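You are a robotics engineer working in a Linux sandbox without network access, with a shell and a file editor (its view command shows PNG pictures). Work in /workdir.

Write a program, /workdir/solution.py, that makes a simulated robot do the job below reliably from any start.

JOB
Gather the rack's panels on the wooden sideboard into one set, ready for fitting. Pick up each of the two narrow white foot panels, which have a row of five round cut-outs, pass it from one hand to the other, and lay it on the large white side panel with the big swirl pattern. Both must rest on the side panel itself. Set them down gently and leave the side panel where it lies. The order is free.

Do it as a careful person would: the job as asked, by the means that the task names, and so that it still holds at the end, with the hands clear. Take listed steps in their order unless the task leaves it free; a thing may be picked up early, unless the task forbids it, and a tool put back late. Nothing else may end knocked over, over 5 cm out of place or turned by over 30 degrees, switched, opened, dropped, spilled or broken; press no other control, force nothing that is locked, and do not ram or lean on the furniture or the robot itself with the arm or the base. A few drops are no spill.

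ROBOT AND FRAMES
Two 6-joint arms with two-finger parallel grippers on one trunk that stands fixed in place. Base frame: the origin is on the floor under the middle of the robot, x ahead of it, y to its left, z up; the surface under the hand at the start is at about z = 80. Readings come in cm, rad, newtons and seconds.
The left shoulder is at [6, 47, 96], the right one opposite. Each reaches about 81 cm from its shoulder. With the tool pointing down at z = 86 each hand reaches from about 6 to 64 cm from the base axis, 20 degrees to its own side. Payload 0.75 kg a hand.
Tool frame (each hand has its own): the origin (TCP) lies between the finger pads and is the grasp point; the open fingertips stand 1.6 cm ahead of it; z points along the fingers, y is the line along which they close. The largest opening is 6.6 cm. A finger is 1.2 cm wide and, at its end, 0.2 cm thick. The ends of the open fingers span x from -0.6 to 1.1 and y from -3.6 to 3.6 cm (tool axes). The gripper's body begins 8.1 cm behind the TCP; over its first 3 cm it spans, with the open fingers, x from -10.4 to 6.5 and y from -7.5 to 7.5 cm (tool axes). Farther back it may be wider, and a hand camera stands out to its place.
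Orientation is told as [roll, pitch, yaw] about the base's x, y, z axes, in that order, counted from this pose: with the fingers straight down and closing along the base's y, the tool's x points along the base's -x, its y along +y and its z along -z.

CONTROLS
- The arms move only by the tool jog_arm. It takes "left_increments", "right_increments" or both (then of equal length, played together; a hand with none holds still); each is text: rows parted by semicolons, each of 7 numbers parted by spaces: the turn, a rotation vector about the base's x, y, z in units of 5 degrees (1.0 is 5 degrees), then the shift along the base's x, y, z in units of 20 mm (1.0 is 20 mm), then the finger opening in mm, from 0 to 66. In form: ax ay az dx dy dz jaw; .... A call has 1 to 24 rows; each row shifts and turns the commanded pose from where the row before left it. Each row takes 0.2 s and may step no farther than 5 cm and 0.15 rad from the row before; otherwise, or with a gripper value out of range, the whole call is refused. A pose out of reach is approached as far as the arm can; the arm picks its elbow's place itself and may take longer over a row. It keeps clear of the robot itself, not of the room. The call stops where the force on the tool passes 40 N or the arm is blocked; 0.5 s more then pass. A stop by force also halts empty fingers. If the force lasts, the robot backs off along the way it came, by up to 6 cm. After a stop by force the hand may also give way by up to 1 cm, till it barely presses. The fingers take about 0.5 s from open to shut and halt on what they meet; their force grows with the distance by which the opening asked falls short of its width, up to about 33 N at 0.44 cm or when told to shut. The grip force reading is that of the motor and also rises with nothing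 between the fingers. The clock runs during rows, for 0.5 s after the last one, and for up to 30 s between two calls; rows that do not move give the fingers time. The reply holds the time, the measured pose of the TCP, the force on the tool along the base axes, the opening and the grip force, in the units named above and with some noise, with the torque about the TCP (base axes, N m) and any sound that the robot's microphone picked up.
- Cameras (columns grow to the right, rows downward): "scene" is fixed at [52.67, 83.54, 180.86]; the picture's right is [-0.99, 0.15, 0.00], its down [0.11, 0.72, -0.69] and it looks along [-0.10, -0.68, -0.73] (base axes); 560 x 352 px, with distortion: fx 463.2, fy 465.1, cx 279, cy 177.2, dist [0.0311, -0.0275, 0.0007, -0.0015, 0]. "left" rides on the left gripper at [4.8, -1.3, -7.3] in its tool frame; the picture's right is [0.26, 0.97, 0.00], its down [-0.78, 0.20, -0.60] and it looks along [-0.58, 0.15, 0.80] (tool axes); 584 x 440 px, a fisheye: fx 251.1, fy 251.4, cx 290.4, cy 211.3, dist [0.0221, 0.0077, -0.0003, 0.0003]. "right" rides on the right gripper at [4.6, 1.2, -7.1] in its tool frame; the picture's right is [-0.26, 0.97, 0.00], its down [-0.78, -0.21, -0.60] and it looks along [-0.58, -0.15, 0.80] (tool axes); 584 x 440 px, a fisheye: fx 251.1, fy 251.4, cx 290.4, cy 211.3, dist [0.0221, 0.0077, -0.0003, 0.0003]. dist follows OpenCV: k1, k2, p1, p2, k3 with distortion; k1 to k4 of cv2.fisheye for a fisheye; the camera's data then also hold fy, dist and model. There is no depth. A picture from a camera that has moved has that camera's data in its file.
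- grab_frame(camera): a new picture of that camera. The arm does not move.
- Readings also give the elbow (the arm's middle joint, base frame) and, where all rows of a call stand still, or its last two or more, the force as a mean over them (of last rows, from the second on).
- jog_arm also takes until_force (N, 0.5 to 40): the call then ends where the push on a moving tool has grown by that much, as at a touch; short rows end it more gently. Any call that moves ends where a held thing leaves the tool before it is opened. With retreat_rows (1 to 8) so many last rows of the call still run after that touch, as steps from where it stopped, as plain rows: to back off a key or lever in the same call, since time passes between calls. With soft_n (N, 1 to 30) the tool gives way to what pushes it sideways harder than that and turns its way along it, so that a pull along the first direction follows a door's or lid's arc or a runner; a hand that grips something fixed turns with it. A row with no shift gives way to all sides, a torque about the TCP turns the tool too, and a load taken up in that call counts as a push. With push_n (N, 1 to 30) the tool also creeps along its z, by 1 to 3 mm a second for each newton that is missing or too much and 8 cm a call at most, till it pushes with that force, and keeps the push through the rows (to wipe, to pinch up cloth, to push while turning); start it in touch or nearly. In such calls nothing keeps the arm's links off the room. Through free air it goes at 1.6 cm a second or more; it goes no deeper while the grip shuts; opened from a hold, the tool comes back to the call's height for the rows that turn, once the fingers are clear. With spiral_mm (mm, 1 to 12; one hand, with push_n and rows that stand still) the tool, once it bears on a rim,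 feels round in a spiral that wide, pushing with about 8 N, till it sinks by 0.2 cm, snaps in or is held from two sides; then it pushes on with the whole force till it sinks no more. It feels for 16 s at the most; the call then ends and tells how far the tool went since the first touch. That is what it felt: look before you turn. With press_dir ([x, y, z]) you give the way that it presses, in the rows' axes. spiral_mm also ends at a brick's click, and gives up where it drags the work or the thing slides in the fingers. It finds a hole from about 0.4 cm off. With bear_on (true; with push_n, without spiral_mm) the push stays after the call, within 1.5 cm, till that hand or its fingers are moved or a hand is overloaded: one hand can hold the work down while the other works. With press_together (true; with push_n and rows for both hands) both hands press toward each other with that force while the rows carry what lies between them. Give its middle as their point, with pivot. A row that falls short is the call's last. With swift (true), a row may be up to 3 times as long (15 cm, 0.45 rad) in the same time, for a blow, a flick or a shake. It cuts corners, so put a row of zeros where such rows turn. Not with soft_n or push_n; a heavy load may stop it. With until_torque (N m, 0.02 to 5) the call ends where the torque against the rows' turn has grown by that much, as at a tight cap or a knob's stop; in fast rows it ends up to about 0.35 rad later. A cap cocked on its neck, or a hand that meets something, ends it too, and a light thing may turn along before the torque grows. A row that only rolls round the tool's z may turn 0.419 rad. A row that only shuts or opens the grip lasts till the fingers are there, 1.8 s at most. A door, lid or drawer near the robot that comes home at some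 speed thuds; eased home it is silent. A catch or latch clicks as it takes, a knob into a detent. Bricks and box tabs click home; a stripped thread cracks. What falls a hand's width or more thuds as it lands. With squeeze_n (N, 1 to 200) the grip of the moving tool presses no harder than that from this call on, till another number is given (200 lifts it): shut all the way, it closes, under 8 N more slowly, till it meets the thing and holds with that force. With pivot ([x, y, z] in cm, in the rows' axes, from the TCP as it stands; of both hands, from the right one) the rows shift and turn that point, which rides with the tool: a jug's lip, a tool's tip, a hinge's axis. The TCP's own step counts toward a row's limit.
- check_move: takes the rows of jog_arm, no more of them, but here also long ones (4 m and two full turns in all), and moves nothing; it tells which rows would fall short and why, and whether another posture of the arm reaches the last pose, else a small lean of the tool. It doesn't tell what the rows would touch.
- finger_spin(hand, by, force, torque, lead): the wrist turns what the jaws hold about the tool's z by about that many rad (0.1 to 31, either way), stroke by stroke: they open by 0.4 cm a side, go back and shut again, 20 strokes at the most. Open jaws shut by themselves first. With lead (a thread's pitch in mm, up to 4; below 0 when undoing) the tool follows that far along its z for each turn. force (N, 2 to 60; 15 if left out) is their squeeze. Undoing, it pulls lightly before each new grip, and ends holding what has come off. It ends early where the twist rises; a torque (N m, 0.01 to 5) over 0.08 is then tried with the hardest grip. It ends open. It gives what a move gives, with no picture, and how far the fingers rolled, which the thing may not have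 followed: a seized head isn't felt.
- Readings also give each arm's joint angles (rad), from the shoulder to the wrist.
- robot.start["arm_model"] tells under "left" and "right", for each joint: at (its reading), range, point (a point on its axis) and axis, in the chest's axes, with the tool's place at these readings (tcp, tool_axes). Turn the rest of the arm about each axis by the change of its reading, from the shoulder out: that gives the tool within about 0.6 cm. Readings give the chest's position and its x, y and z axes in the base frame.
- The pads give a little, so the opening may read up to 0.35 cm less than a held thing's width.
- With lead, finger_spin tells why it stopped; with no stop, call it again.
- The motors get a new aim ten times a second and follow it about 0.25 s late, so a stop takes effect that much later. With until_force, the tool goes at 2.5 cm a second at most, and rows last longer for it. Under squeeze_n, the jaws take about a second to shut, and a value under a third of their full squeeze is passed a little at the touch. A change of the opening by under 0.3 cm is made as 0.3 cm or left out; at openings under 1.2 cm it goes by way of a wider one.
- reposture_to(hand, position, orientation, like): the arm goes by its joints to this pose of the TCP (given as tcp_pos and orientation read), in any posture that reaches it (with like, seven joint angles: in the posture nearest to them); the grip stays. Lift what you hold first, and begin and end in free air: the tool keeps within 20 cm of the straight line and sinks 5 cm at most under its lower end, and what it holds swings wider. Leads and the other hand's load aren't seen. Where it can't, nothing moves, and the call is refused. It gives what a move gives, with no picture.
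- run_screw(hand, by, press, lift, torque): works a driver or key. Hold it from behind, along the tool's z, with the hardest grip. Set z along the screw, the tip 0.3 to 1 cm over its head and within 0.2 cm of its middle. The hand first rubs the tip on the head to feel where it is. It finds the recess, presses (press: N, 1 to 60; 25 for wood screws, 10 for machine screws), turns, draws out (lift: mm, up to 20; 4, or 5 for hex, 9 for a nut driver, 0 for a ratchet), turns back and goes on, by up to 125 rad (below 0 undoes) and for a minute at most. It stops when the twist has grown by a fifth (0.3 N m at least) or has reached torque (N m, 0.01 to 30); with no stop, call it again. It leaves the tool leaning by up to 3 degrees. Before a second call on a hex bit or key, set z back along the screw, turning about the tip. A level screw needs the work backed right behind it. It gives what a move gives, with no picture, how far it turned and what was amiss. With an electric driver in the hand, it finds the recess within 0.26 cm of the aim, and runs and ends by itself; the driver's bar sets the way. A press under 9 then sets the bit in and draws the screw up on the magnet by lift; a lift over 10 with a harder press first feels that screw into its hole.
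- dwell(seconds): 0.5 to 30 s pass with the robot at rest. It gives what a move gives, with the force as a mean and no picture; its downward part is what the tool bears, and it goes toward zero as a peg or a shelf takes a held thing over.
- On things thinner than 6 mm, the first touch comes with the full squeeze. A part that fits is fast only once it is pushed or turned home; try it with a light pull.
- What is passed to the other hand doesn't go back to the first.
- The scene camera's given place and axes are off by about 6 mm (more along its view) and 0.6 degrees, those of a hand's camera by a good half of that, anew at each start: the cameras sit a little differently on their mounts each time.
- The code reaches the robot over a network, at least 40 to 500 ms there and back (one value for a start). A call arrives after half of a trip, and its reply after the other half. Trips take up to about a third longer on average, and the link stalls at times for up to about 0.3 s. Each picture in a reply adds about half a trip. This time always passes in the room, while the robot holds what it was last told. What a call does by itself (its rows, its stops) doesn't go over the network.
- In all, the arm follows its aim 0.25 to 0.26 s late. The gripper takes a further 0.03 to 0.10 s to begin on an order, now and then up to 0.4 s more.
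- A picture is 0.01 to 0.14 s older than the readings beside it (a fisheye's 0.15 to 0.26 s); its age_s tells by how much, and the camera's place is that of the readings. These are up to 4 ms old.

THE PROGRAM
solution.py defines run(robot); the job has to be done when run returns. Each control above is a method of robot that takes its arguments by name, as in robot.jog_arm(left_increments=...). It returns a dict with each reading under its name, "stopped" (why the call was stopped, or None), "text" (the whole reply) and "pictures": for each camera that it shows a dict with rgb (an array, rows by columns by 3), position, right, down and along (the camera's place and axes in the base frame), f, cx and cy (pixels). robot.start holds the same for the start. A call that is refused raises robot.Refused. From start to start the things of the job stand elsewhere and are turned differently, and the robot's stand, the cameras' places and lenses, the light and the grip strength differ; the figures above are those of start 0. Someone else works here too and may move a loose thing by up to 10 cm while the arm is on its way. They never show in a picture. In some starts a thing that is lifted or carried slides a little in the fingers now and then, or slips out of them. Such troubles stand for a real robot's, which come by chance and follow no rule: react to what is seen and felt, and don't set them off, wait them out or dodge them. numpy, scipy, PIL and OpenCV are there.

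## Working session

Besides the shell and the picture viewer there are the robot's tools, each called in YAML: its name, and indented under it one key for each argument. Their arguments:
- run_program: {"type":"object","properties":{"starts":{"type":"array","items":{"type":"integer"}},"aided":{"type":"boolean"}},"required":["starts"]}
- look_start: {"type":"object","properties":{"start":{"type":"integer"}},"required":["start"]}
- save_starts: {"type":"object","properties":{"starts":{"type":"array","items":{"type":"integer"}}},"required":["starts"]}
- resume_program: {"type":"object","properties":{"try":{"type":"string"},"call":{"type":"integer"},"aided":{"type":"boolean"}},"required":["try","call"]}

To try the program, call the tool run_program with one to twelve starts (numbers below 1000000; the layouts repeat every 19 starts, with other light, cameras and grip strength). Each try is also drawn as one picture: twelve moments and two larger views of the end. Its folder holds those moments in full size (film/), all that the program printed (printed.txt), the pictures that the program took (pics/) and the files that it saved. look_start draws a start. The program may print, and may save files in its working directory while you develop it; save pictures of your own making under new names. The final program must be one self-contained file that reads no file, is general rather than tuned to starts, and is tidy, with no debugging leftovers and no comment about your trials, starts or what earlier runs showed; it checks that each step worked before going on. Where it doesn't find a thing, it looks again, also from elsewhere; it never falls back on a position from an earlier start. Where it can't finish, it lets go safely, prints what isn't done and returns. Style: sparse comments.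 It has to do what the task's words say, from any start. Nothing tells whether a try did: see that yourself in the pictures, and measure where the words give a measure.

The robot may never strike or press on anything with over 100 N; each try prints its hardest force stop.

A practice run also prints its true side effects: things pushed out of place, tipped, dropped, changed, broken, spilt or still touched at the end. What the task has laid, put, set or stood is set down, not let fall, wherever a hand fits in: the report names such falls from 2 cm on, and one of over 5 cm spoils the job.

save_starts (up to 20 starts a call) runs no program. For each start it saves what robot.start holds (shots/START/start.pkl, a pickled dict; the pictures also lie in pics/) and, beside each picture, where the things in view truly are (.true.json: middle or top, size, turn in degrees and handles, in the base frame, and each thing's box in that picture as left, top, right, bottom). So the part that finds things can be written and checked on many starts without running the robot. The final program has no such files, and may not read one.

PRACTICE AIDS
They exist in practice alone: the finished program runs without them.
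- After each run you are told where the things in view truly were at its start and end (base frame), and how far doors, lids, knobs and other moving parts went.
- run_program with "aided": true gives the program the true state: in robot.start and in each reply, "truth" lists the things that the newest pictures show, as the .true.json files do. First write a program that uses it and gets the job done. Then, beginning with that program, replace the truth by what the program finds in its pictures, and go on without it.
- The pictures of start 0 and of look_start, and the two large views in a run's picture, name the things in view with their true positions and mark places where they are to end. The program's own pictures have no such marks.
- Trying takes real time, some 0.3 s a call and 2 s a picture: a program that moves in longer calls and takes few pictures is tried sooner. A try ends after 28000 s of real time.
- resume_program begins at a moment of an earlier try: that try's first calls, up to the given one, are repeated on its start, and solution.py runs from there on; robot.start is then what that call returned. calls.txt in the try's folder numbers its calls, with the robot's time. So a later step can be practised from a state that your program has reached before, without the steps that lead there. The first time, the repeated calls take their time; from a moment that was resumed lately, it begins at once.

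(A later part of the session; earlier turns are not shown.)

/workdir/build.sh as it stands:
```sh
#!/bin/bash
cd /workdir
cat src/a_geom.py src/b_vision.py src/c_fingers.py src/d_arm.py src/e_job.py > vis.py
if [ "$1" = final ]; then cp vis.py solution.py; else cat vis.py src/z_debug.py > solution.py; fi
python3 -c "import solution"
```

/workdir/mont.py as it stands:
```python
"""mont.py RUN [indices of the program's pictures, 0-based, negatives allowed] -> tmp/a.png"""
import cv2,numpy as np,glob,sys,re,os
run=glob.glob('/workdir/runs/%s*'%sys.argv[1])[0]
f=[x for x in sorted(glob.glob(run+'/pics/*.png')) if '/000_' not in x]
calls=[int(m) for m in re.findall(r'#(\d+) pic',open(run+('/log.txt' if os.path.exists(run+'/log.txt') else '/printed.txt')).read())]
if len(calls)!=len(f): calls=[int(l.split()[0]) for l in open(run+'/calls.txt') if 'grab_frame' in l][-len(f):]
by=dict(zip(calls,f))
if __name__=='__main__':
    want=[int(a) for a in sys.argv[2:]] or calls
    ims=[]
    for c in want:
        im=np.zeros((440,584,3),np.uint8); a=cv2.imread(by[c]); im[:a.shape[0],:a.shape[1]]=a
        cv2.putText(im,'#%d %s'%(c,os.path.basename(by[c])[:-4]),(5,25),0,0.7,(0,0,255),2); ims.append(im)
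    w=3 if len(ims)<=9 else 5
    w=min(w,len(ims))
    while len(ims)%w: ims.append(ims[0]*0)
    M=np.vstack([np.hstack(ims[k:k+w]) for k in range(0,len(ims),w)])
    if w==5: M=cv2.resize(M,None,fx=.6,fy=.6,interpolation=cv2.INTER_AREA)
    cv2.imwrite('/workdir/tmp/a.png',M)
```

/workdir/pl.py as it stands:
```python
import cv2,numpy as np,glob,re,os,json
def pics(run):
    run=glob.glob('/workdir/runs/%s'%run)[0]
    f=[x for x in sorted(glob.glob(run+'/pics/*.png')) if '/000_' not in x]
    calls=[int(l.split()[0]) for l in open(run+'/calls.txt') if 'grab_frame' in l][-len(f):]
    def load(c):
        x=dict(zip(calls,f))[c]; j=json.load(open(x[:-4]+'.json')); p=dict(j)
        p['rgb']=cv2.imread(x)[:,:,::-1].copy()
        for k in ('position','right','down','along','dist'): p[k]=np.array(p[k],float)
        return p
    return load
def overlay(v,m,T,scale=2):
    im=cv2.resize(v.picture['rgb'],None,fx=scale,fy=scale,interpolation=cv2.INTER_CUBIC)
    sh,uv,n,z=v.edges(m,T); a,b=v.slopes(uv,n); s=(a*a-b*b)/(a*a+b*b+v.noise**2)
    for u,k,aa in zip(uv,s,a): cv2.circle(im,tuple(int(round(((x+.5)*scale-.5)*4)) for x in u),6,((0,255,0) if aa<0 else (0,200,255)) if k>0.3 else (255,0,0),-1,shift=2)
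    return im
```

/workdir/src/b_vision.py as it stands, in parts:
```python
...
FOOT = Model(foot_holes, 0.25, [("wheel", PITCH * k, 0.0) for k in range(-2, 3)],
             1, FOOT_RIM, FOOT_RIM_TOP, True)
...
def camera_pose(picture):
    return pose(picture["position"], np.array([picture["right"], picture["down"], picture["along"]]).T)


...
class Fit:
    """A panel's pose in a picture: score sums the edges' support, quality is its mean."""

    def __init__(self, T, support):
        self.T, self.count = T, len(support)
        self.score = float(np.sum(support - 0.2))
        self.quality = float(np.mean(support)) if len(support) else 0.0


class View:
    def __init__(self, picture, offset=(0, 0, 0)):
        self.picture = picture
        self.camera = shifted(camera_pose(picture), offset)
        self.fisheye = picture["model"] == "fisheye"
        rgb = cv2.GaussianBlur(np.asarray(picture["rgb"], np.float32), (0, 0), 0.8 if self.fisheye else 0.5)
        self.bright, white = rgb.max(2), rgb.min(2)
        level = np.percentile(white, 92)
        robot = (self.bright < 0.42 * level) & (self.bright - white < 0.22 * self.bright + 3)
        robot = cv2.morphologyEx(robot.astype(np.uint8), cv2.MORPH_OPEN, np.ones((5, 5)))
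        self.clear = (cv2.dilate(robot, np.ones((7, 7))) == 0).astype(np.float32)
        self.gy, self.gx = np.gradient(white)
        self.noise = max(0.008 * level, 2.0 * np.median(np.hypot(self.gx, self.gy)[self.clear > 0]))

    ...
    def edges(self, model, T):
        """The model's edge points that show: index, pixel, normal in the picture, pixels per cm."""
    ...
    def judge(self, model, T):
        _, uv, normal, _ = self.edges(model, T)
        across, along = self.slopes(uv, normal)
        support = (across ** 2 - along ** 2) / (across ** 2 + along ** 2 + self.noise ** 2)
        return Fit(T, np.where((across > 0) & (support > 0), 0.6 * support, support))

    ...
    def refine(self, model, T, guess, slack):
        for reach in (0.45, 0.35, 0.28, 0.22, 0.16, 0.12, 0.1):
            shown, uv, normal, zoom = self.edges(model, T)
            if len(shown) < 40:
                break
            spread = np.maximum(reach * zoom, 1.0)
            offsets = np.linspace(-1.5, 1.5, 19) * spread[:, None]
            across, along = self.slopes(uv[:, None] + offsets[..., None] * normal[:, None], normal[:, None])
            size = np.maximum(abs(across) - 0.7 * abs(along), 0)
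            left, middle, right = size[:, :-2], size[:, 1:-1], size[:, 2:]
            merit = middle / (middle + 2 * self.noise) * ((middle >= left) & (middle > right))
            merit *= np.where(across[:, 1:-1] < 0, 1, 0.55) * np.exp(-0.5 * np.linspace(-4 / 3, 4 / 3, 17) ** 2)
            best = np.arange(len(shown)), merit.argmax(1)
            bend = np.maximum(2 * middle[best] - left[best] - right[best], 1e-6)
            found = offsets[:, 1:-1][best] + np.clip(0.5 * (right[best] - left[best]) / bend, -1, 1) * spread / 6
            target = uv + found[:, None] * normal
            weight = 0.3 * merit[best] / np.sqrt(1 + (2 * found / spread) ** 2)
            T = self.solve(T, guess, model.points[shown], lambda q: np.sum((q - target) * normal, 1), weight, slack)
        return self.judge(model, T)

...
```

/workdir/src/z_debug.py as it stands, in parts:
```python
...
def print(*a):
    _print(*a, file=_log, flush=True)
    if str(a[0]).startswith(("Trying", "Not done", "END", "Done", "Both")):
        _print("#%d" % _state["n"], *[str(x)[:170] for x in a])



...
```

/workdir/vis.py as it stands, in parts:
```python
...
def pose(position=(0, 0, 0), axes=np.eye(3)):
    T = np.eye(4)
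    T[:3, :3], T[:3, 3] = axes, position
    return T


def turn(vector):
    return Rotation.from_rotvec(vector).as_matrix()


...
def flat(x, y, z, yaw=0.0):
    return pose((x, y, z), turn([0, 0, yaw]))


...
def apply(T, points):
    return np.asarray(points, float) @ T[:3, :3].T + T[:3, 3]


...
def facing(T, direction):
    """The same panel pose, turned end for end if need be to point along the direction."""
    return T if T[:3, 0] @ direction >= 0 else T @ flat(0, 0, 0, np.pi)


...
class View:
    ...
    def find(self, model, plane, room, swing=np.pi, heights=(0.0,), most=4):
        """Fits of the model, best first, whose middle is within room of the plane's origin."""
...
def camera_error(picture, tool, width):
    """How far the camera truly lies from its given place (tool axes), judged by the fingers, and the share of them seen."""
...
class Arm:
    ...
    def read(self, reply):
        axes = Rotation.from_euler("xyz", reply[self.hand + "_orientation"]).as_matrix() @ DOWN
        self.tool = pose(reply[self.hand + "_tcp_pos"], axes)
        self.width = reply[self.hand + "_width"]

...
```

View /workdir/tmp/a.png

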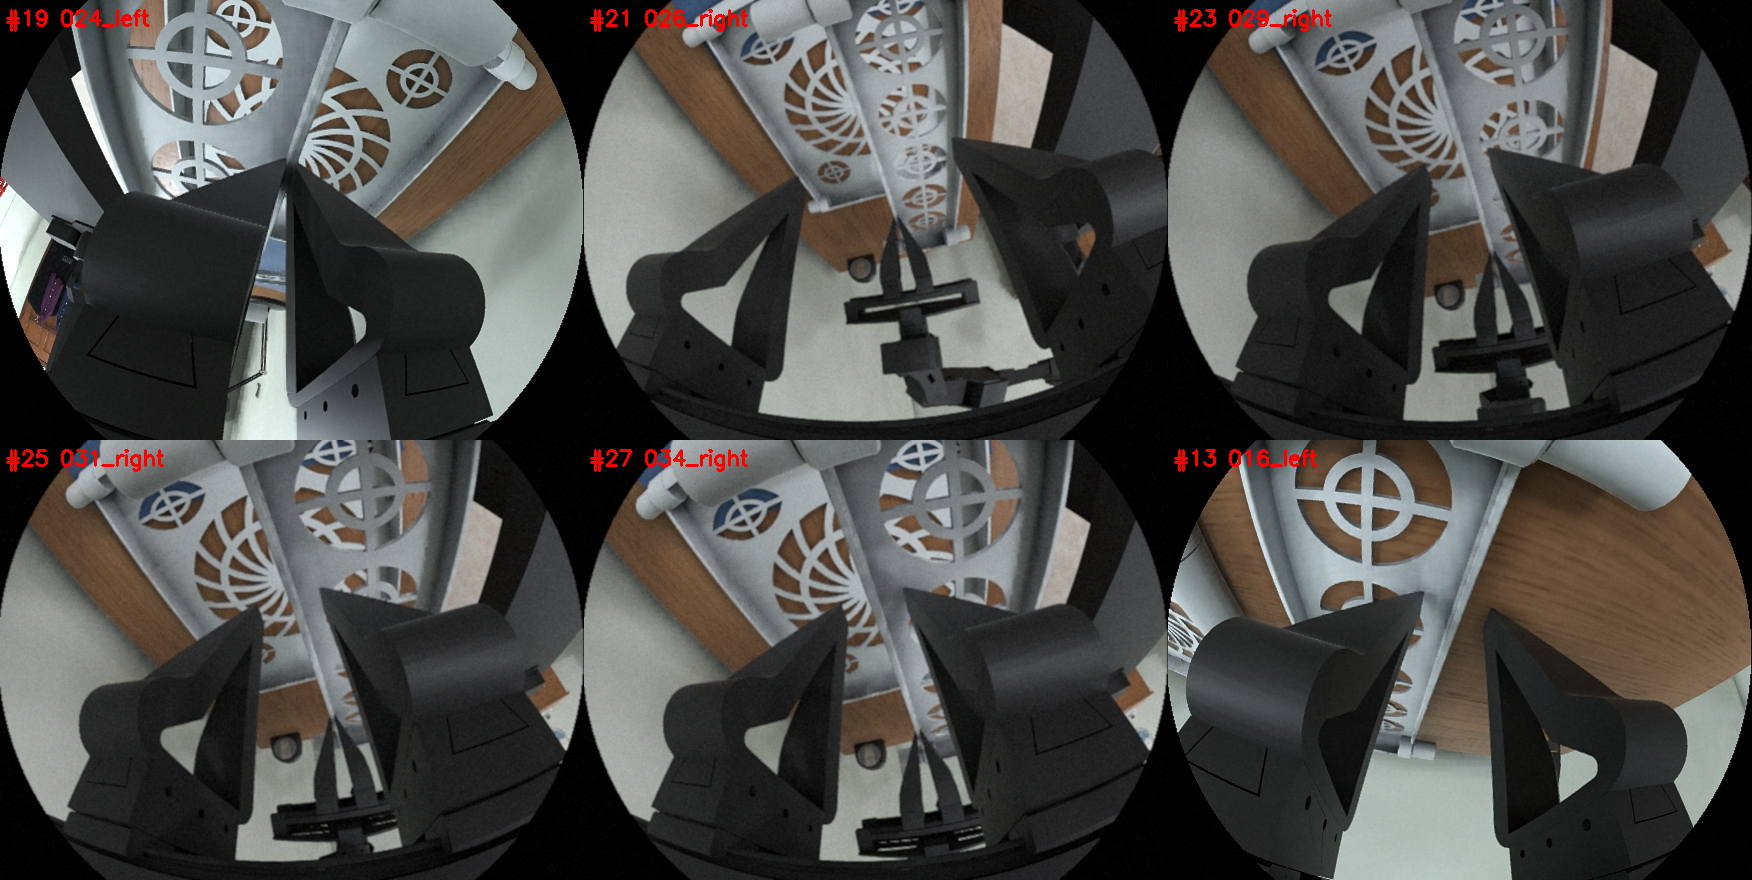

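```bash
cd /workdir && cat > tmp/mkset.py <<'EOF'
"""collect (run, call, camera, logged pose, truth) for the foot fits of earlier runs"""
import sys,re,glob,os,pickle,ast; sys.path.insert(0,'/workdir')
import numpy as np
from scipy.spatial.transform import Rotation
out=[]
for run in sys.argv[1:]:
    d='/workdir/runs/'+run
    L=open(d+('/log.txt' if os.path.exists(d+'/log.txt') else '/printed.txt')).read().splitlines()
    truth=None;call=None;phase=None;first=False
    for l in L:
        if l.startswith('=='): phase=l.split()[1]; hand=l.split()[2] if len(l.split())>2 else ''
        if 'TRUTH' in l: truth=ast.literal_eval(l.split('TRUTH')[1].strip())
        m=re.match(r'\s+#(\d+) pic (\w+)',l)
        if m: call,cam,first=int(m[1]),m[2],True
        m=re.search(r'find FOOT \S+ (-?\d+)/(\S+)/(\d+) \[(\S+) (\S+) (\S+) \| r(\S+) p(\S+) y(\S+)\]',l)
        if m and first and call:
            first=False; v=[float(x) for x in m.groups()]
            T=np.eye(4);T[:3,3]=v[3:6];T[:3,:3]=Rotation.from_euler('xyz',v[6:],degrees=True).as_matrix()
            out.append(dict(run=run,call=call,cam=cam,phase=phase,T=T,score=v[0],q=v[1],truth=truth))
pickle.dump(out,open('/workdir/tmp/set.pkl','wb'))
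print(len(out))
for o in out:
    if o['q']<0.62: print(o['run'],o['call'],o['cam'],o['phase'],o['score'],o['q'],o['T'][:3,3],[t[1] for t in o['truth'] if t[0]=='foot'])
EOF
python3 tmp/mkset.py 007_start0 007_start1 007_start2 007_start13
```

```text
244
007_start0 19 right take 357.0 0.55 [44.83  0.78 89.62] [[45.2, 0.7, 91.5], [53.8, -35.5, 81.5]]
007_start0 21 right take 189.0 0.58 [44.63  0.92 89.62] [[45.2, 0.7, 91.5], [53.8, -35.5, 81.5]]
007_start0 23 right take 175.0 0.58 [44.54  0.97 89.64] [[45.2, 0.7, 91.5], [53.8, -35.5, 81.5]]
007_start0 25 right take 157.0 0.56 [44.54  1.01 89.66] [[45.2, 0.7, 91.4], [53.8, -35.5, 81.5]]
007_start0 28 right check_grip 129.0 0.59 [44.47  0.99 89.57] [[45.2, 0.7, 91.3], [53.8, -35.5, 81.5]]
007_start0 32 right check_grip 138.0 0.61 [44.41  0.94 89.32] [[45.1, 0.7, 91.1], [53.8, -35.5, 81.5]]
007_start0 34 right check_grip 93.0 0.48 [48.59 -4.04 90.64] [[48.0, -4.6, 92.0], [53.8, -35.5, 81.5]]
007_start0 63 right check_grip 106.0 0.52 [44.68 -0.43 90.42] [[47.7, -3.0, 83.7], [44.5, -0.8, 92.2]]
007_start0 69 left take 181.0 0.61 [44.71 -1.4  90.92] [[47.7, -3.0, 83.7], [44.6, -0.7, 92.2]]
007_start0 71 left take 106.0 0.45 [44.56 -1.45 89.83] [[47.7, -3.0, 83.7], [44.5, -0.7, 91.5]]
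007_start0 74 left check_grip 106.0 0.56 [44.57 -1.4  90.32] [[47.7, -3.0, 83.7], [44.5, -0.6, 91.5]]
007_start0 78 left check_grip 120.0 0.61 [44.62 -1.4  90.58] [[47.7, -3.0, 83.7], [44.5, -0.6, 91.8]]
007_start0 80 left check_grip 97.0 0.51 [48.59 12.12 89.34] [[47.7, -3.0, 83.7], [48.3, 12.2, 90.2]]
007_start0 82 right watch 330.0 0.58 [48.58 12.68 88.33] [[47.7, -3.0, 83.7], [48.3, 12.2, 90.4]]
007_start0 84 right watch 351.0 0.57 [48.84 12.35 86.5 ] [[47.7, -3.0, 83.7], [48.5, 12.0, 88.6]]
007_start1 61 right take 155.0 0.59 [45.77  1.28 89.26] [[46.1, 0.5, 90.0], [51.7, -33.2, 81.6]]
007_start1 63 right take 158.0 0.6 [45.78  1.29 89.26] [[46.1, 0.5, 90.0], [51.7, -33.2, 81.6]]
007_start1 72 right check_grip 104.0 0.52 [54.46 -2.98 90.4 ] [[54.2, -3.7, 91.6], [51.7, -33.2, 81.6]]
007_start1 74 left watch 261.0 0.53 [55.   -3.3  90.05] [[54.3, -3.7, 91.5], [51.7, -33.2, 81.6]]
007_start1 105 left take 190.0 0.6 [46.02 -1.27 90.48] [[53.1, -2.9, 83.6], [46.2, -0.9, 91.3]]
007_start1 109 left take 190.0 0.61 [46.05 -1.25 90.44] [[53.1, -2.9, 83.6], [46.2, -0.9, 91.3]]
007_start1 125 left take 193.0 0.6 [45.83 -1.35 90.33] [[53.1, -2.9, 83.6], [46.1, -1.0, 91.2]]
007_start1 127 left take 184.0 0.6 [45.92 -1.38 90.23] [[53.1, -2.9, 83.6], [46.1, -0.9, 91.0]]
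007_start1 136 left check_grip 125.0 0.6 [54.62 12.78 90.01] [[53.1, -2.9, 83.6], [53.8, 12.2, 91.6]]
007_start1 138 right watch 201.0 0.47 [54.11 12.62 91.28] [[53.1, -2.9, 83.6], [53.8, 12.1, 91.6]]
007_start1 140 right watch 334.0 0.58 [53.57 13.24 87.45] [[53.1, -2.9, 83.6], [53.3, 12.7, 87.9]]
007_start2 21 right take 404.0 0.59 [43.73  1.48 91.62] [[44.1, 1.1, 93.1], [52.0, -44.8, 81.5]]
007_start2 23 right take 192.0 0.59 [43.65  1.48 91.67] [[44.1, 1.0, 93.1], [52.0, -44.8, 81.5]]
007_start2 25 right take 157.0 0.58 [43.66  1.48 91.71] [[44.1, 1.0, 93.1], [52.0, -44.8, 81.5]]
007_start2 27 right take 68.0 0.35 [43.7   1.55 90.6 ] [[44.0, 1.0, 92.7], [52.0, -44.8, 81.5]]
007_start2 38 left check_grip 104.0 0.56 [46.33  4.13 89.08] [[47.2, 4.8, 91.4], [52.0, -44.8, 81.5]]
007_start2 42 left check_grip 120.0 0.61 [46.39  3.81 89.39] [[47.1, 4.5, 91.7], [52.0, -44.8, 81.5]]
007_start2 44 right take 369.0 0.58 [46.68  5.01 90.13] [[47.1, 4.5, 91.6], [52.0, -44.8, 81.5]]
007_start2 46 right take 193.0 0.58 [46.6  5.  90.1] [[47.0, 4.5, 91.5], [52.0, -44.8, 81.5]]
007_start2 48 right take 137.0 0.49 [46.6   5.03 90.13] [[47.0, 4.5, 91.5], [52.0, -44.8, 81.5]]
007_start2 50 right take 131.0 0.48 [46.63  5.04 89.69] [[47.0, 4.4, 91.1], [52.0, -44.8, 81.5]]
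007_start2 52 right take 25.0 0.26 [46.51  5.17 89.54] [[47.0, 4.4, 90.1], [52.0, -44.8, 81.5]]
007_start2 55 right take 169.0 0.36 [47.02 -6.73 86.99] [[47.0, 4.4, 90.1], [52.0, -44.8, 81.5]]
007_start2 58 right take 392.0 0.6 [46.58  5.12 88.75] [[47.0, 4.4, 90.1], [52.0, -44.8, 81.5]]
007_start2 60 right take 193.0 0.58 [46.54  5.14 88.73] [[47.0, 4.4, 90.1], [52.0, -44.8, 81.5]]
007_start2 62 right take 143.0 0.52 [46.48  5.19 88.78] [[47.0, 4.4, 90.1], [52.0, -44.8, 81.5]]
007_start2 64 right take 106.0 0.45 [46.43  5.23 88.7 ] [[47.0, 4.5, 90.0], [52.0, -44.8, 81.5]]
007_start2 67 right check_grip 97.0 0.54 [46.4   5.24 88.66] [[47.0, 4.5, 90.0], [52.0, -44.8, 81.5]]
007_start2 71 right check_grip 92.0 0.53 [46.32  5.24 88.61] [[46.9, 4.5, 89.9], [52.0, -44.8, 81.5]]
007_start2 73 right check_grip 71.0 0.46 [47.08 -8.23 88.49] [[46.5, -8.6, 89.5], [52.0, -44.8, 81.5]]
007_start2 102 right check_grip 99.0 0.55 [43.25 -0.77 88.24] [[48.1, -8.0, 83.6], [43.7, -1.4, 89.6]]
007_start2 119 left check_grip 98.0 0.54 [49.97 12.15 89.78] [[48.1, -8.0, 83.6], [49.3, 13.3, 90.3]]
007_start2 121 left check_grip 98.0 0.54 [50.1  12.19 89.63] [[48.1, -8.0, 83.6], [49.5, 13.3, 90.2]]
007_start2 123 left check_grip 99.0 0.54 [50.05 12.25 89.57] [[48.1, -8.0, 83.6], [49.5, 13.3, 90.1]]
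007_start2 125 right watch 86.0 0.35 [51.07 14.8  87.66] [[48.1, -8.0, 83.6], [49.5, 13.3, 90.1]]
007_start2 128 left check_grip 98.0 0.54 [50.02 12.28 89.3 ] [[48.1, -8.0, 83.6], [49.4, 13.4, 89.9]]
007_start2 130 left check_grip 100.0 0.55 [49.9  12.13 89.36] [[48.1, -8.0, 83.6], [49.3, 13.3, 89.9]]
007_start2 132 left check_grip 98.0 0.54 [50.07 12.24 89.49] [[48.1, -8.0, 83.6], [49.5, 13.3, 90.0]]
007_start2 134 right watch 38.0 0.26 [50.99 14.24 87.55] [[48.1, -8.0, 83.6], [49.5, 13.3, 90.0]]
007_start2 137 left check_grip 99.0 0.54 [50.11 12.26 89.47] [[48.1, -8.0, 83.6], [49.6, 13.3, 90.0]]
007_start2 139 left check_grip 92.0 0.52 [49.99 12.4  89.07] [[48.1, -8.0, 83.6], [49.4, 13.5, 89.7]]
007_start2 141 left check_grip 94.0 0.52 [49.97 12.3  89.28] [[48.1, -8.0, 83.6], [49.4, 13.4, 89.9]]
007_start2 143 right watch 93.0 0.37 [51.08 14.99 87.37] [[48.1, -8.0, 83.6], [49.4, 13.3, 89.9]]
007_start2 146 left check_grip 88.0 0.5 [49.99 12.31 89.29] [[48.1, -8.0, 83.6], [49.4, 13.4, 89.8]]
007_start2 148 left check_grip 97.0 0.53 [49.92 12.27 89.1 ] [[48.1, -8.0, 83.6], [49.3, 13.4, 89.7]]
007_start2 150 left check_grip 94.0 0.52 [50.18 12.56 89.28] [[48.1, -8.0, 83.6], [49.6, 13.6, 89.8]]
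007_start2 152 right watch 92.0 0.36 [50.86 14.72 87.8 ] [[48.1, -8.0, 83.6], [49.6, 13.6, 89.9]]
007_start2 155 left check_grip 96.0 0.53 [50.06 12.3  89.45] [[48.1, -8.0, 83.6], [49.5, 13.4, 90.0]]
007_start2 157 left check_grip 91.0 0.51 [49.96 12.3  89.03] [[48.1, -8.0, 83.6], [49.4, 13.5, 89.6]]
007_start2 159 left check_grip 94.0 0.52 [50.14 12.27 89.58] [[48.1, -8.0, 83.6], [49.6, 13.3, 90.1]]
007_start2 161 right watch 76.0 0.33 [51.16 14.64 87.67] [[48.1, -8.0, 83.6], [49.6, 13.3, 90.2]]
007_start2 164 left check_grip 94.0 0.52 [50.   12.15 89.43] [[48.1, -8.0, 83.6], [49.4, 13.3, 90.0]]
007_start2 166 left check_grip 100.0 0.54 [50.1  12.22 89.46] [[48.1, -8.0, 83.6], [49.5, 13.3, 90.0]]
007_start2 168 left check_grip 89.0 0.51 [50.02 12.27 89.21] [[48.1, -8.0, 83.6], [49.4, 13.4, 89.8]]
007_start2 170 right watch 13.0 0.22 [49.62 15.29 87.52] [[48.1, -8.0, 83.6], [49.5, 13.3, 89.9]]
007_start2 173 left check_grip 84.0 0.49 [50.   12.57 88.93] [[48.1, -8.0, 83.6], [49.4, 13.7, 89.5]]
007_start2 175 left check_grip 89.0 0.51 [50.02 12.43 89.11] [[48.1, -8.0, 83.6], [49.5, 13.5, 89.7]]
007_start2 177 left check_grip 92.0 0.52 [49.91 12.45 88.86] [[48.1, -8.0, 83.6], [49.3, 13.6, 89.4]]
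007_start2 179 right watch 102.0 0.38 [51.17 15.48 86.73] [[48.1, -8.0, 83.6], [49.4, 13.5, 89.6]]
007_start2 182 left check_grip 95.0 0.52 [49.93 12.32 89.15] [[48.1, -8.0, 83.6], [49.3, 13.5, 89.7]]
007_start2 184 left check_grip 87.0 0.5 [49.93 12.5  89.1 ] [[48.1, -8.0, 83.6], [49.3, 13.6, 89.7]]
007_start2 186 left check_grip 93.0 0.52 [49.86 12.31 88.98] [[48.1, -8.0, 83.6], [49.2, 13.5, 89.6]]
007_start2 188 right watch 111.0 0.4 [51.03 15.27 87.  ] [[48.1, -8.0, 83.6], [49.3, 13.4, 89.7]]
007_start2 190 right watch 305.0 0.55 [48.36  6.28 87.3 ] [[48.1, -8.0, 83.6], [47.7, 6.4, 88.7]]
007_start2 192 right watch 376.0 0.61 [48.84  7.76 84.69] [[48.1, -8.0, 83.6], [48.2, 8.0, 86.1]]
007_start13 23 right take 155.0 0.61 [42.39  1.54 89.2 ] [[43.2, 0.9, 90.3], [37.9, -34.9, 81.5]]
007_start13 25 right take 154.0 0.6 [42.5   1.44 89.22] [[43.2, 0.9, 90.3], [37.9, -34.9, 81.5]]
007_start13 27 right take 132.0 0.56 [42.51  1.42 89.24] [[43.2, 0.8, 90.3], [37.9, -34.9, 81.5]]
007_start13 29 right take 119.0 0.51 [42.48  1.4  89.2 ] [[43.2, 0.8, 90.3], [37.9, -34.9, 81.5]]
007_start13 31 right take 123.0 0.55 [42.51  1.39 89.17] [[43.2, 0.8, 90.3], [37.9, -34.9, 81.5]]
007_start13 41 right take 151.0 0.6 [42.35  1.32 88.68] [[43.1, 0.7, 89.8], [37.9, -34.9, 81.5]]
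007_start13 43 right take 149.0 0.59 [42.35  1.33 88.71] [[43.1, 0.7, 89.8], [37.9, -34.9, 81.5]]
007_start13 45 right take 126.0 0.55 [42.32  1.31 88.58] [[43.1, 0.7, 89.8], [37.9, -34.9, 81.5]]
007_start13 47 right take 121.0 0.53 [42.33  1.31 88.68] [[43.1, 0.7, 89.8], [37.9, -34.9, 81.5]]
007_start13 49 right take 122.0 0.53 [42.34  1.3  88.69] [[43.1, 0.7, 89.8], [37.9, -34.9, 81.5]]
007_start13 61 right take 145.0 0.57 [42.43  1.34 88.7 ] [[43.2, 0.8, 89.8], [37.9, -34.9, 81.5]]
007_start13 63 right take 119.0 0.53 [42.4   1.34 88.73] [[43.1, 0.8, 89.8], [37.9, -34.9, 81.5]]
007_start13 65 right take 120.0 0.54 [42.37  1.32 88.71] [[43.1, 0.8, 89.8], [37.9, -34.9, 81.5]]
007_start13 68 right check_grip 116.0 0.6 [42.31  1.34 88.68] [[43.1, 0.8, 89.8], [37.9, -34.9, 81.5]]
007_start13 72 right check_grip 120.0 0.61 [42.3   1.36 88.69] [[43.1, 0.8, 89.8], [37.9, -34.9, 81.5]]
007_start13 74 right check_grip 81.0 0.48 [47.01 -3.51 90.49] [[46.7, -4.4, 91.4], [37.9, -34.9, 81.5]]
007_start13 115 left check_grip 109.0 0.61 [43.74 -1.2  90.83] [[48.2, -2.7, 83.7], [42.9, -0.7, 91.0]]
007_start13 121 left check_grip 95.0 0.53 [47.08 12.5  89.07] [[48.2, -2.7, 83.7], [46.6, 11.2, 90.6]]
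```

```bash
cd /workdir && python3 - <<'EOF'
import re
s=open('src/b_vision.py').read()
s=s.replace('''    """A panel's pose in a picture: score sums the edges' support, quality is its mean."""

    def __init__(self, T, support):
        self.T, self.count = T, len(support)
        self.score = float(np.sum(support - 0.2))
        self.quality = float(np.mean(support)) if len(support) else 0.0
''','''    """A panel's pose in a picture: score sums the edges' support, quality is its mean."""

    def __init__(self, T, support, weight):
        self.T = T
        self.score = float(weight @ (support - 0.2))
        self.quality = float(weight @ support / (weight.sum() + 1e-9))
''')
s=s.replace('''        self.fisheye = picture["model"] == "fisheye"
''','''        self.fisheye = picture["model"] == "fisheye"
        self.sharp = SHARP if self.fisheye else 1.0     # pixels per cm from which an edge counts in full
''')
s=s.replace('''        _, uv, normal, _ = self.edges(model, T)
''','''        _, uv, normal, zoom = self.edges(model, T)
''')
s=s.replace('''0.6 * support, support))''','''0.6 * support, support), np.minimum(zoom / self.sharp, 1))''')
s=s.replace('''            weight = 0.3 * merit[best] / np.sqrt(1 + (2 * found / spread) ** 2)
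''','''            weight = 0.3 * merit[best] * np.minimum(zoom / self.sharp, 1) / np.hypot(1, 2 * found / spread)
''')
s=s.replace("class View:","SHARP = 9.0\n\n\nclass View:")
open('src/b_vision.py','w').write(s)
EOF
./build.sh final
cat > tmp/t5.py <<'EOF'
import sys,pickle,time; sys.path.insert(0,'/workdir')
import vis; from vis import *
from pl import pics
np.set_printoptions(suppress=True,precision=2,linewidth=200)
S=[o for o in pickle.load(open('tmp/set.pkl','rb')) if o['q']<0.6 and o['phase'] in ('take','check_grip') and not(o['run']=='007_start2' and (o['call']>120 or o['call']==55))]
L={r:pics(r) for r in {o['run'] for o in S}}
rng=np.random.default_rng(0)
P=[[pose(rng.uniform(-1,1,3)*[.6,.6,1.0],turn(rng.uniform(-1,1,3)*[.03,.06,.03])) for _ in range(6)] for o in S]
G=pose((-9,0,0))
for sharp in map(float,sys.argv[1:]):
    vis.SHARP=sharp; ok=[];out=[]
    for o,ps in zip(S,P):
        v=View(L[o['run']](o['call'])); T=o['T']
        if apply(inv(T),v.camera[:3,3])[0]>0: T=T@flat(0,0,0,np.pi)
        fits=[v.refine(FOOT,T@G@p@inv(G),T@G@p@inv(G),(1.5,0.07)) for p in [np.eye(4)]+ps]
        b=max(fits,key=lambda f:f.score)
        good=[norm((f.T@G)[:3,3]-(b.T@G)[:3,3])<0.2 for f in fits[1:]]
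        sh=[v.refine(FOOT,b.T@flat(6*k,0,0),b.T@flat(6*k,0,0),(1.5,0.07)) for k in (-2,-1,1)]
        ok+=good; out.append((b.score,b.quality,max(f.score for f in sh)/b.score))
        if len(sys.argv)==2: print(o['run'],o['call'],o['phase'],'%d %.2f'%(b.score,b.quality),sum(good),[int(f.score) for f in sh],['%.2f'%f.quality for f in sh],(inv(T@G)@b.T@G)[:3,3])
    out=np.array(out); print(sharp,'conv',np.mean(ok),'min score',np.sort(out[:,0])[:4],'min q',np.sort(out[:,1])[:4],'ratio',np.sort(out[:,2])[::-1][:5])
EOF
time python3 tmp/t5.py 1 6 10 16
```

```text
1.0 conv 0.20634920634920634 min score [-1.63  2.47  8.62 13.29] min q [0.19 0.21 0.23 0.24] ratio [12.94  5.52  3.21  2.76  2.59]
6.0 conv 0.21031746031746032 min score [-1.63  2.47  8.62 15.26] min q [0.19 0.21 0.23 0.24] ratio [12.94  5.52  3.21  2.6   2.6 ]
10.0 conv 0.20238095238095238 min score [-1.62  2.47  8.58 14.22] min q [0.19 0.21 0.23 0.24] ratio [12.99  5.53  3.2   2.8   2.61]
16.0 conv 0.21428571428571427 min score [-1.58  0.53  1.97  6.95] min q [0.19 0.2  0.21 0.22] ratio [202.55   6.48   4.15   3.11   3.08]
real	0m36.993s
user	0m36.352s
sys	0m0.137s
```

```bash
cd /workdir && ls runs/007_start2/pics | head -8; cat >> pl.py <<'EOF'
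def viewer(run,V):
    """call -> View with the finger-calibrated camera offset, as the program made it"""
    import pickle
    n=int(run.split('start')[1]); load=pics(run); d=glob.glob('/workdir/runs/%s'%run)[0]
    st=pickle.load(open(d+'/jogs.pkl','rb'))[0] if os.path.exists(d+'/jogs.pkl') else pickle.load(open('/workdir/shots/%d/start.pkl'%n,'rb'))
    cal={}
    for h in ('left','right'):
        x=glob.glob(d+'/pics/000_%s.png'%h); x=x[0] if x else '/workdir/shots/%d/pics/000_%s.png'%(n,h)
        p=json.load(open(x[:-4]+'.json')); p['rgb']=cv2.imread(x)[:,:,::-1].copy()
        for k in ('position','right','down','along','dist'): p[k]=np.array(p[k],float)
        tool=V.pose(st[h+'_tcp_pos'],V.Rotation.from_euler('xyz',st[h+'_orientation']).as_matrix()@V.DOWN)
        cal[h]=(V.inv(tool)@V.camera_pose(p),V.camera_error(p,tool,st[h+'_width'])[0])
    def view(c,h):
        p=load(c)
        if h=='scene': return V.View(p)
        tool=V.camera_pose(p)@V.inv(cal[h][0]); v=V.View(p,tool[:3,:3]@cal[h][1]); v.tool=tool
        return v
    return view
EOF
sed -i 's/from pl import pics/from pl import viewer/; s/L={r:pics(r)/L={r:viewer(r,vis)/; s/v=View(L\[o\[.run.\]\](o\[.call.\]))/v=L[o["run"]](o["call"],o["cam"])/' tmp/t5.py; time python3 tmp/t5.py 1 10 16 24
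```

```text
000_left.json
000_left.png
000_right.json
000_right.png
000_scene.json
000_scene.png
004_left.json
004_left.png
1.0 conv 0.3373015873015873 min score [23.12 71.26 81.23 92.52] min q [0.25 0.45 0.46 0.48] ratio [1.11 1.1  1.09 1.08 1.05]
10.0 conv 0.3333333333333333 min score [23.82 71.26 81.23 92.52] min q [0.27 0.46 0.46 0.48] ratio [1.48 1.19 1.11 1.09 1.08]
16.0 conv 0.34523809523809523 min score [18.32 70.89 76.93 87.09] min q [0.26 0.46 0.47 0.47] ratio [1.13 1.11 1.08 1.07 1.06]
24.0 conv 0.3373015873015873 min score [12.66 64.71 66.3  73.06] min q [0.25 0.45 0.46 0.46] ratio [1.12 1.1  1.08 1.08 1.06]
real	0m39.687s
user	0m38.901s
sys	0m0.321s
```

```bash
cd /workdir && python3 tmp/t5.py 16
```

```text
007_start0 19 take 197 0.52 2 [134, 166, 145] ['0.49', '0.50', '0.54'] [ 0.02  0.01 -0.01]
007_start0 21 take 159 0.57 2 [147, 160, 97] ['0.56', '0.57', '0.64'] [-0.01 -0.    0.01]
007_start0 23 take 147 0.57 1 [129, 141, 81] ['0.56', '0.56', '0.66'] [ 0.   -0.   -0.01]
007_start0 25 take 129 0.56 1 [109, 117, 60] ['0.54', '0.53', '0.60'] [ 0.04  0.03 -0.04]
007_start0 28 check_grip 121 0.58 1 [118, 111, 50] ['0.57', '0.54', '0.66'] [0.01 0.01 0.  ]
007_start0 34 check_grip 87 0.47 0 [92, 90, 32] ['0.48', '0.47', '0.51'] [ 0.   -0.   -0.02]
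007_start0 63 check_grip 101 0.53 1 [94, 97, 49] ['0.50', '0.50', '0.66'] [-0.05 -0.04  0.08]
007_start0 71 take 140 0.60 1 [119, 140, 58] ['0.59', '0.61', '0.66'] [ 0.02 -0.01  0.04]
007_start0 74 check_grip 108 0.58 3 [105, 100, 33] ['0.56', '0.54', '0.59'] [ 0.06 -0.03 -0.04]
007_start0 80 check_grip 99 0.52 4 [91, 87, 35] ['0.49', '0.48', '0.58'] [ 0.   -0.01  0.01]
007_start1 61 take 127 0.58 4 [108, 128, 59] ['0.55', '0.58', '0.63'] [ 0.01  0.01 -0.01]
007_start1 72 check_grip 101 0.52 2 [85, 94, 31] ['0.47', '0.50', '0.49'] [ 0.01 -0.01 -0.01]
007_start2 21 take 236 0.57 2 [160, 207, 173] ['0.54', '0.56', '0.59'] [-0.04 -0.02  0.05]
007_start2 23 take 160 0.58 4 [123, 139, 81] ['0.53', '0.54', '0.56'] [-0.  0. -0.]
007_start2 25 take 134 0.58 2 [120, 138, 71] ['0.59', '0.60', '0.64'] [ 0.01 -0.   -0.01]
007_start2 27 take 128 0.59 3 [109, 132, 58] ['0.58', '0.60', '0.59'] [-0.03  0.03  0.12]
007_start2 38 check_grip 102 0.56 1 [104, 107, 41] ['0.57', '0.58', '0.62'] [0.01 0.   0.  ]
007_start2 44 take 214 0.56 3 [136, 182, 156] ['0.51', '0.54', '0.56'] [-0.01 -0.01  0.02]
007_start2 46 take 153 0.56 2 [129, 145, 89] ['0.53', '0.55', '0.58'] [-0.01 -0.    0.01]
007_start2 48 take 114 0.49 1 [105, 127, 60] ['0.50', '0.53', '0.50'] [ 0.01  0.   -0.01]
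007_start2 50 take 106 0.49 0 [88, 105, 29] ['0.48', '0.50', '0.37'] [ 0.    0.01 -0.02]
007_start2 52 take 18 0.26 2 [15, 17, 16] ['0.26', '0.26', '0.32'] [-0.01  0.    0.  ]
007_start2 60 take 172 0.60 4 [143, 172, 97] ['0.57', '0.62', '0.61'] [ 0.    0.01 -0.02]
007_start2 62 take 131 0.55 1 [125, 133, 64] ['0.57', '0.56', '0.55'] [ 0.01 -0.   -0.02]
007_start2 64 take 99 0.48 2 [107, 112, 35] ['0.55', '0.53', '0.44'] [ 0.01  0.01 -0.02]
007_start2 67 check_grip 97 0.55 1 [94, 100, 37] ['0.53', '0.55', '0.68'] [-0.02 -0.02  0.  ]
007_start2 71 check_grip 102 0.57 3 [97, 97, 38] ['0.54', '0.54', '0.71'] [-0.05 -0.04  0.06]
007_start2 73 check_grip 70 0.46 3 [69, 65, 18] ['0.44', '0.43', '0.44'] [ 0. -0. -0.]
007_start2 102 check_grip 97 0.56 3 [93, 93, 44] ['0.54', '0.53', '0.73'] [ 0.    0.   -0.01]
007_start2 119 check_grip 95 0.53 1 [87, 97, 36] ['0.50', '0.53', '0.58'] [-0.    0.01  0.02]
007_start13 27 take 120 0.56 2 [104, 118, 63] ['0.55', '0.56', '0.59'] [ 0.01  0.01 -0.01]
007_start13 29 take 105 0.52 2 [92, 104, 52] ['0.51', '0.52', '0.52'] [-0.   -0.    0.01]
007_start13 31 take 117 0.57 3 [101, 107, 59] ['0.55', '0.54', '0.60'] [ 0.   -0.01 -0.01]
007_start13 43 take 137 0.60 2 [118, 134, 68] ['0.58', '0.60', '0.60'] [ 0.01  0.   -0.  ]
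007_start13 45 take 114 0.55 2 [103, 121, 62] ['0.54', '0.57', '0.60'] [ 0.01  0.01 -0.01]
007_start13 47 take 111 0.54 3 [86, 112, 48] ['0.50', '0.55', '0.52'] [0.   0.   0.01]
007_start13 49 take 108 0.53 2 [88, 113, 49] ['0.50', '0.55', '0.53'] [0.   0.01 0.  ]
007_start13 61 take 135 0.59 4 [121, 129, 68] ['0.59', '0.58', '0.58'] [ 0.01  0.01 -0.02]
007_start13 63 take 114 0.55 2 [93, 115, 61] ['0.52', '0.56', '0.60'] [ 0.01  0.01 -0.01]
007_start13 65 take 108 0.55 2 [99, 111, 52] ['0.55', '0.56', '0.61'] [ 0.    0.01 -0.01]
007_start13 74 check_grip 76 0.47 0 [71, 74, 25] ['0.45', '0.46', '0.45'] [-0.    0.   -0.01]
007_start13 121 check_grip 95 0.54 3 [102, 103, 38] ['0.57', '0.57', '0.62'] [ 0.02 -0.02 -0.04]
16.0 conv 0.34523809523809523 min score [18.32 70.89 76.93 87.09] min q [0.26 0.46 0.47 0.47] ratio [1.13 1.11 1.08 1.07 1.06]
```

```bash
cd /workdir && cat > tmp/t6.py <<'EOF'
import sys,pickle,time; sys.path.insert(0,'/workdir')
import vis; from vis import *
from pl import viewer
np.set_printoptions(suppress=True,precision=2,linewidth=200)
S=[o for o in pickle.load(open('tmp/set.pkl','rb')) if o['q']<0.6 and o['phase'] in ('take','check_grip') and not(o['run']=='007_start2' and (o['call']>120 or o['call'] in (52,55)))]
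L={r:viewer(r,vis) for r in {o['run'] for o in S}}
rng=np.random.default_rng(0)
P=[[pose(rng.uniform(-1,1,3)*[1,1,1.4],turn(rng.uniform(-1,1,3)*[.04,.07,.04])) for _ in range(3)] for o in S]
G=pose((-9,0,0))
def test(sharp,swing,heights,most):
    vis.SHARP=sharp; ok=[];t0=time.time(); bad=[]
    for o,ps in zip(S,P):
        v=L[o['run']](o['call'],o['cam']); T=o['T']
        if apply(inv(T),v.camera[:3,3])[0]>0: T=T@flat(0,0,0,np.pi)
        for p in ps:
            f=v.find(FOOT,T@G@p@inv(G),(2.9,2.9),swing,heights,most)[0]
            e=norm((facing(f.T,T[:3,0])@G)[:3,3]-(T@G)[:3,3]); ok.append(e<0.25)
            if e>=0.25: bad.append('%s/%d e%.1f q%.2f'%(o['run'][9:],o['call'],e,f.quality))
    print(sharp,swing,heights,most,'ok %.3f'%np.mean(ok),'%.2fs'%((time.time()-t0)/len(ok)),bad[:12],flush=True)
for a in sys.argv[1:]: test(*eval(a))
EOF
(python3 tmp/t6.py "1,0.2,(-1.5,0,1.5),4" "1,0.02,(-1.5,0,1.5),4" "1,0.02,(-1.4,-.7,0,.7,1.4),2" &  python3 tmp/t6.py "16,0.02,(-1.5,0,1.5),4" "16,0.02,(-1.4,-.7,0,.7,1.4),2" "16,0.02,(-1.4,-.7,0,.7,1.4),4"; wait)
```

```text
16 0.02 (-1.5, 0, 1.5) 4 ok 0.927 0.25s ['0/80 e2.8 q0.17', '2/27 e1.1 q0.23', '2/64 e0.5 q0.28', '2/67 e0.4 q0.34', '2/71 e0.9 q0.23', '2/73 e1.1 q0.10', '2/73 e2.0 q0.06', '13/65 e1.1 q0.08', '13/74 e1.0 q0.01']
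1 0.2 (-1.5, 0, 1.5) 4 ok 0.878 0.29s ['0/28 e0.9 q0.39', '0/80 e1.9 q0.10', '0/80 e0.9 q0.17', '2/50 e2.1 q0.26', '2/50 e0.4 q0.42', '2/64 e0.4 q0.18', '2/64 e0.9 q0.13', '2/67 e0.8 q0.32', '2/71 e0.8 q0.30', '2/73 e5.2 q0.11', '2/73 e2.0 q0.05', '2/119 e0.4 q0.14']
1 0.02 (-1.5, 0, 1.5) 4 ok 0.927 0.25s ['0/80 e2.8 q0.19', '2/27 e1.1 q0.24', '2/64 e0.5 q0.25', '2/67 e0.4 q0.34', '2/71 e0.5 q0.24', '2/73 e1.1 q0.10', '2/73 e2.5 q0.05', '13/65 e1.1 q0.05', '13/74 e1.0 q0.00']
16 0.02 (-1.4, -0.7, 0, 0.7, 1.4) 2 ok 1.000 0.39s []
1 0.02 (-1.4, -0.7, 0, 0.7, 1.4) 2 ok 0.984 0.40s ['2/27 e0.3 q0.50', '2/50 e0.4 q0.44']
16 0.02 (-1.4, -0.7, 0, 0.7, 1.4) 4 ok 1.000 0.36s []
```

```bash
cd /workdir && python3 mont.py 007_start2 125 190 192 75 77 79 2>/dev/null || true; grep -n "watch\|REL\|find SIDE" runs/007_start2/printed.txt | sed -n 1,40p | cut -c1-160
```

```text
1:      find SIDE 0.3s 456/0.55/1303 [47.59 0.27 80.13 | r-0.1 p-0.0 y-1.0] [274, 267, -146, -231]
189:== watch left [47.08 -8.23 88.49 | r-2.5 p-1.2 y-1.0]
193:      find SIDE 0.4s 773/0.81/1261 [49.65 0.18 79.28 | r1.7 p-2.1 y-0.9] [770, 496, 492, 477, 474, -154]
194:      REL [-1.61 -8.26 8.28 | r-2.6 p-0.9 y0.3]
196:== watch left [49.30 -7.60 85.25 | r1.7 p-2.1 y-0.9]
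200:      find SIDE 0.4s 696/0.85/1077 [49.64 0.22 79.34 | r1.8 p-2.2 y-0.9] [696, 503, 500, 497, 497, -128]
201:      REL [-0.11 -7.76 6.12 | r0.1 p-0.1 y-0.2]
203:== watch left [49.38 -7.50 82.79 | r1.8 p-2.2 y-0.9]
207:      find SIDE 0.4s 657/0.87/976 [49.62 0.20 79.41 | r1.0 p-1.4 y-0.9] [631, 482, 466, 383, 379, -124]
208:      REL [0.16 -7.29 4.06 | r1.3 p-1.0 y-0.1]
210:== watch left [49.45 -7.43 81.18 | r1.0 p-1.4 y-0.9]
214:      find SIDE 0.4s 614/0.87/912 [49.63 0.19 79.42 | r0.9 p-1.4 y-0.9] [591, 438, 436, 435, 364, -99]
215:      REL [0.21 -7.43 2.23 | r1.2 p-0.9 y0.2]
220:== watch left [49.67 -7.27 81.54 | r2.1 p-2.3 y-0.7]
224:      find SIDE 0.4s 615/0.87/915 [49.62 0.23 79.40 | r1.0 p-1.5 y-1.0] [595, 438, 437, 434, 375, -105]
225:      REL [0.14 -7.61 2.14 | r1.2 p-1.4 y0.8]
325:== watch right [50.05 12.25 89.57 | r2.0 p3.1 y1.2]
353:== watch right [50.07 12.24 89.49 | r1.9 p3.3 y1.1]
381:== watch right [49.97 12.30 89.28 | r2.0 p3.2 y1.1]
410:== watch right [50.18 12.56 89.28 | r2.0 p3.2 y1.6]
439:== watch right [50.14 12.27 89.58 | r1.9 p3.3 y1.2]
468:== watch right [50.02 12.27 89.21 | r2.0 p3.8 y0.9]
497:== watch right [49.91 12.45 88.86 | r2.1 p3.6 y1.1]
526:== watch right [49.86 12.31 88.98 | r2.0 p3.7 y0.7]
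531:      find SIDE 0.3s 470/0.77/827 [48.72 0.36 79.71 | r-0.7 p-0.1 y-1.5] [466, 300, 300, 277, 126, 52]
532:      REL [1.93 14.87 7.47 | r1.9 p4.3 y-0.7]
534:== watch right [48.91 8.04 85.82 | r-0.7 p-0.1 y-1.5]
539:      find SIDE 0.3s 359/0.83/572 [48.71 0.35 79.71 | r0.6 p0.3 y178.4] [274, 130, 120, 111, 65, 27]
540:      REL [-0.47 5.84 7.65 | r-0.9 p2.3 y3.6]
542:== watch right [48.89 8.02 85.83 | r-0.6 p-0.3 y-1.6]
547:      find SIDE 0.3s 331/0.81/544 [48.71 0.36 79.71 | r0.6 p0.5 y178.4] [51, 50, 16, -2, -25, -35]
548:      REL [-0.03 7.35 5.06 | r-0.3 p0.8 y0.8]
550:== watch right [48.89 8.00 83.33 | r-0.6 p-0.5 y-1.6]
555:      find SIDE 0.3s 330/0.81/538 [48.70 0.36 79.71 | r0.5 p0.3 y178.5] [118, 113, 63, 36, 31, -29]
556:      REL [0.23 7.80 4.34 | r-0.2 p-0.7 y-0.4]
558:== watch right [48.90 7.97 81.54 | r-0.5 p-0.3 y-1.5]
563:      find SIDE 0.3s 294/0.79/495 [48.72 0.39 79.65 | r0.6 p0.5 y178.5] [57, 6, -16, -68, -135, -144]
564:      REL [0.35 7.84 3.09 | r-0.1 p-0.3 y0.7]
566:== watch right [48.91 8.01 81.47 | r-0.6 p-0.5 y-1.5]
571:      find SIDE 0.3s 223/0.58/594 [48.75 0.37 79.64 | r0.5 p-0.4 y-114.1] [68, 0, -26, -33, -65, -133]
```

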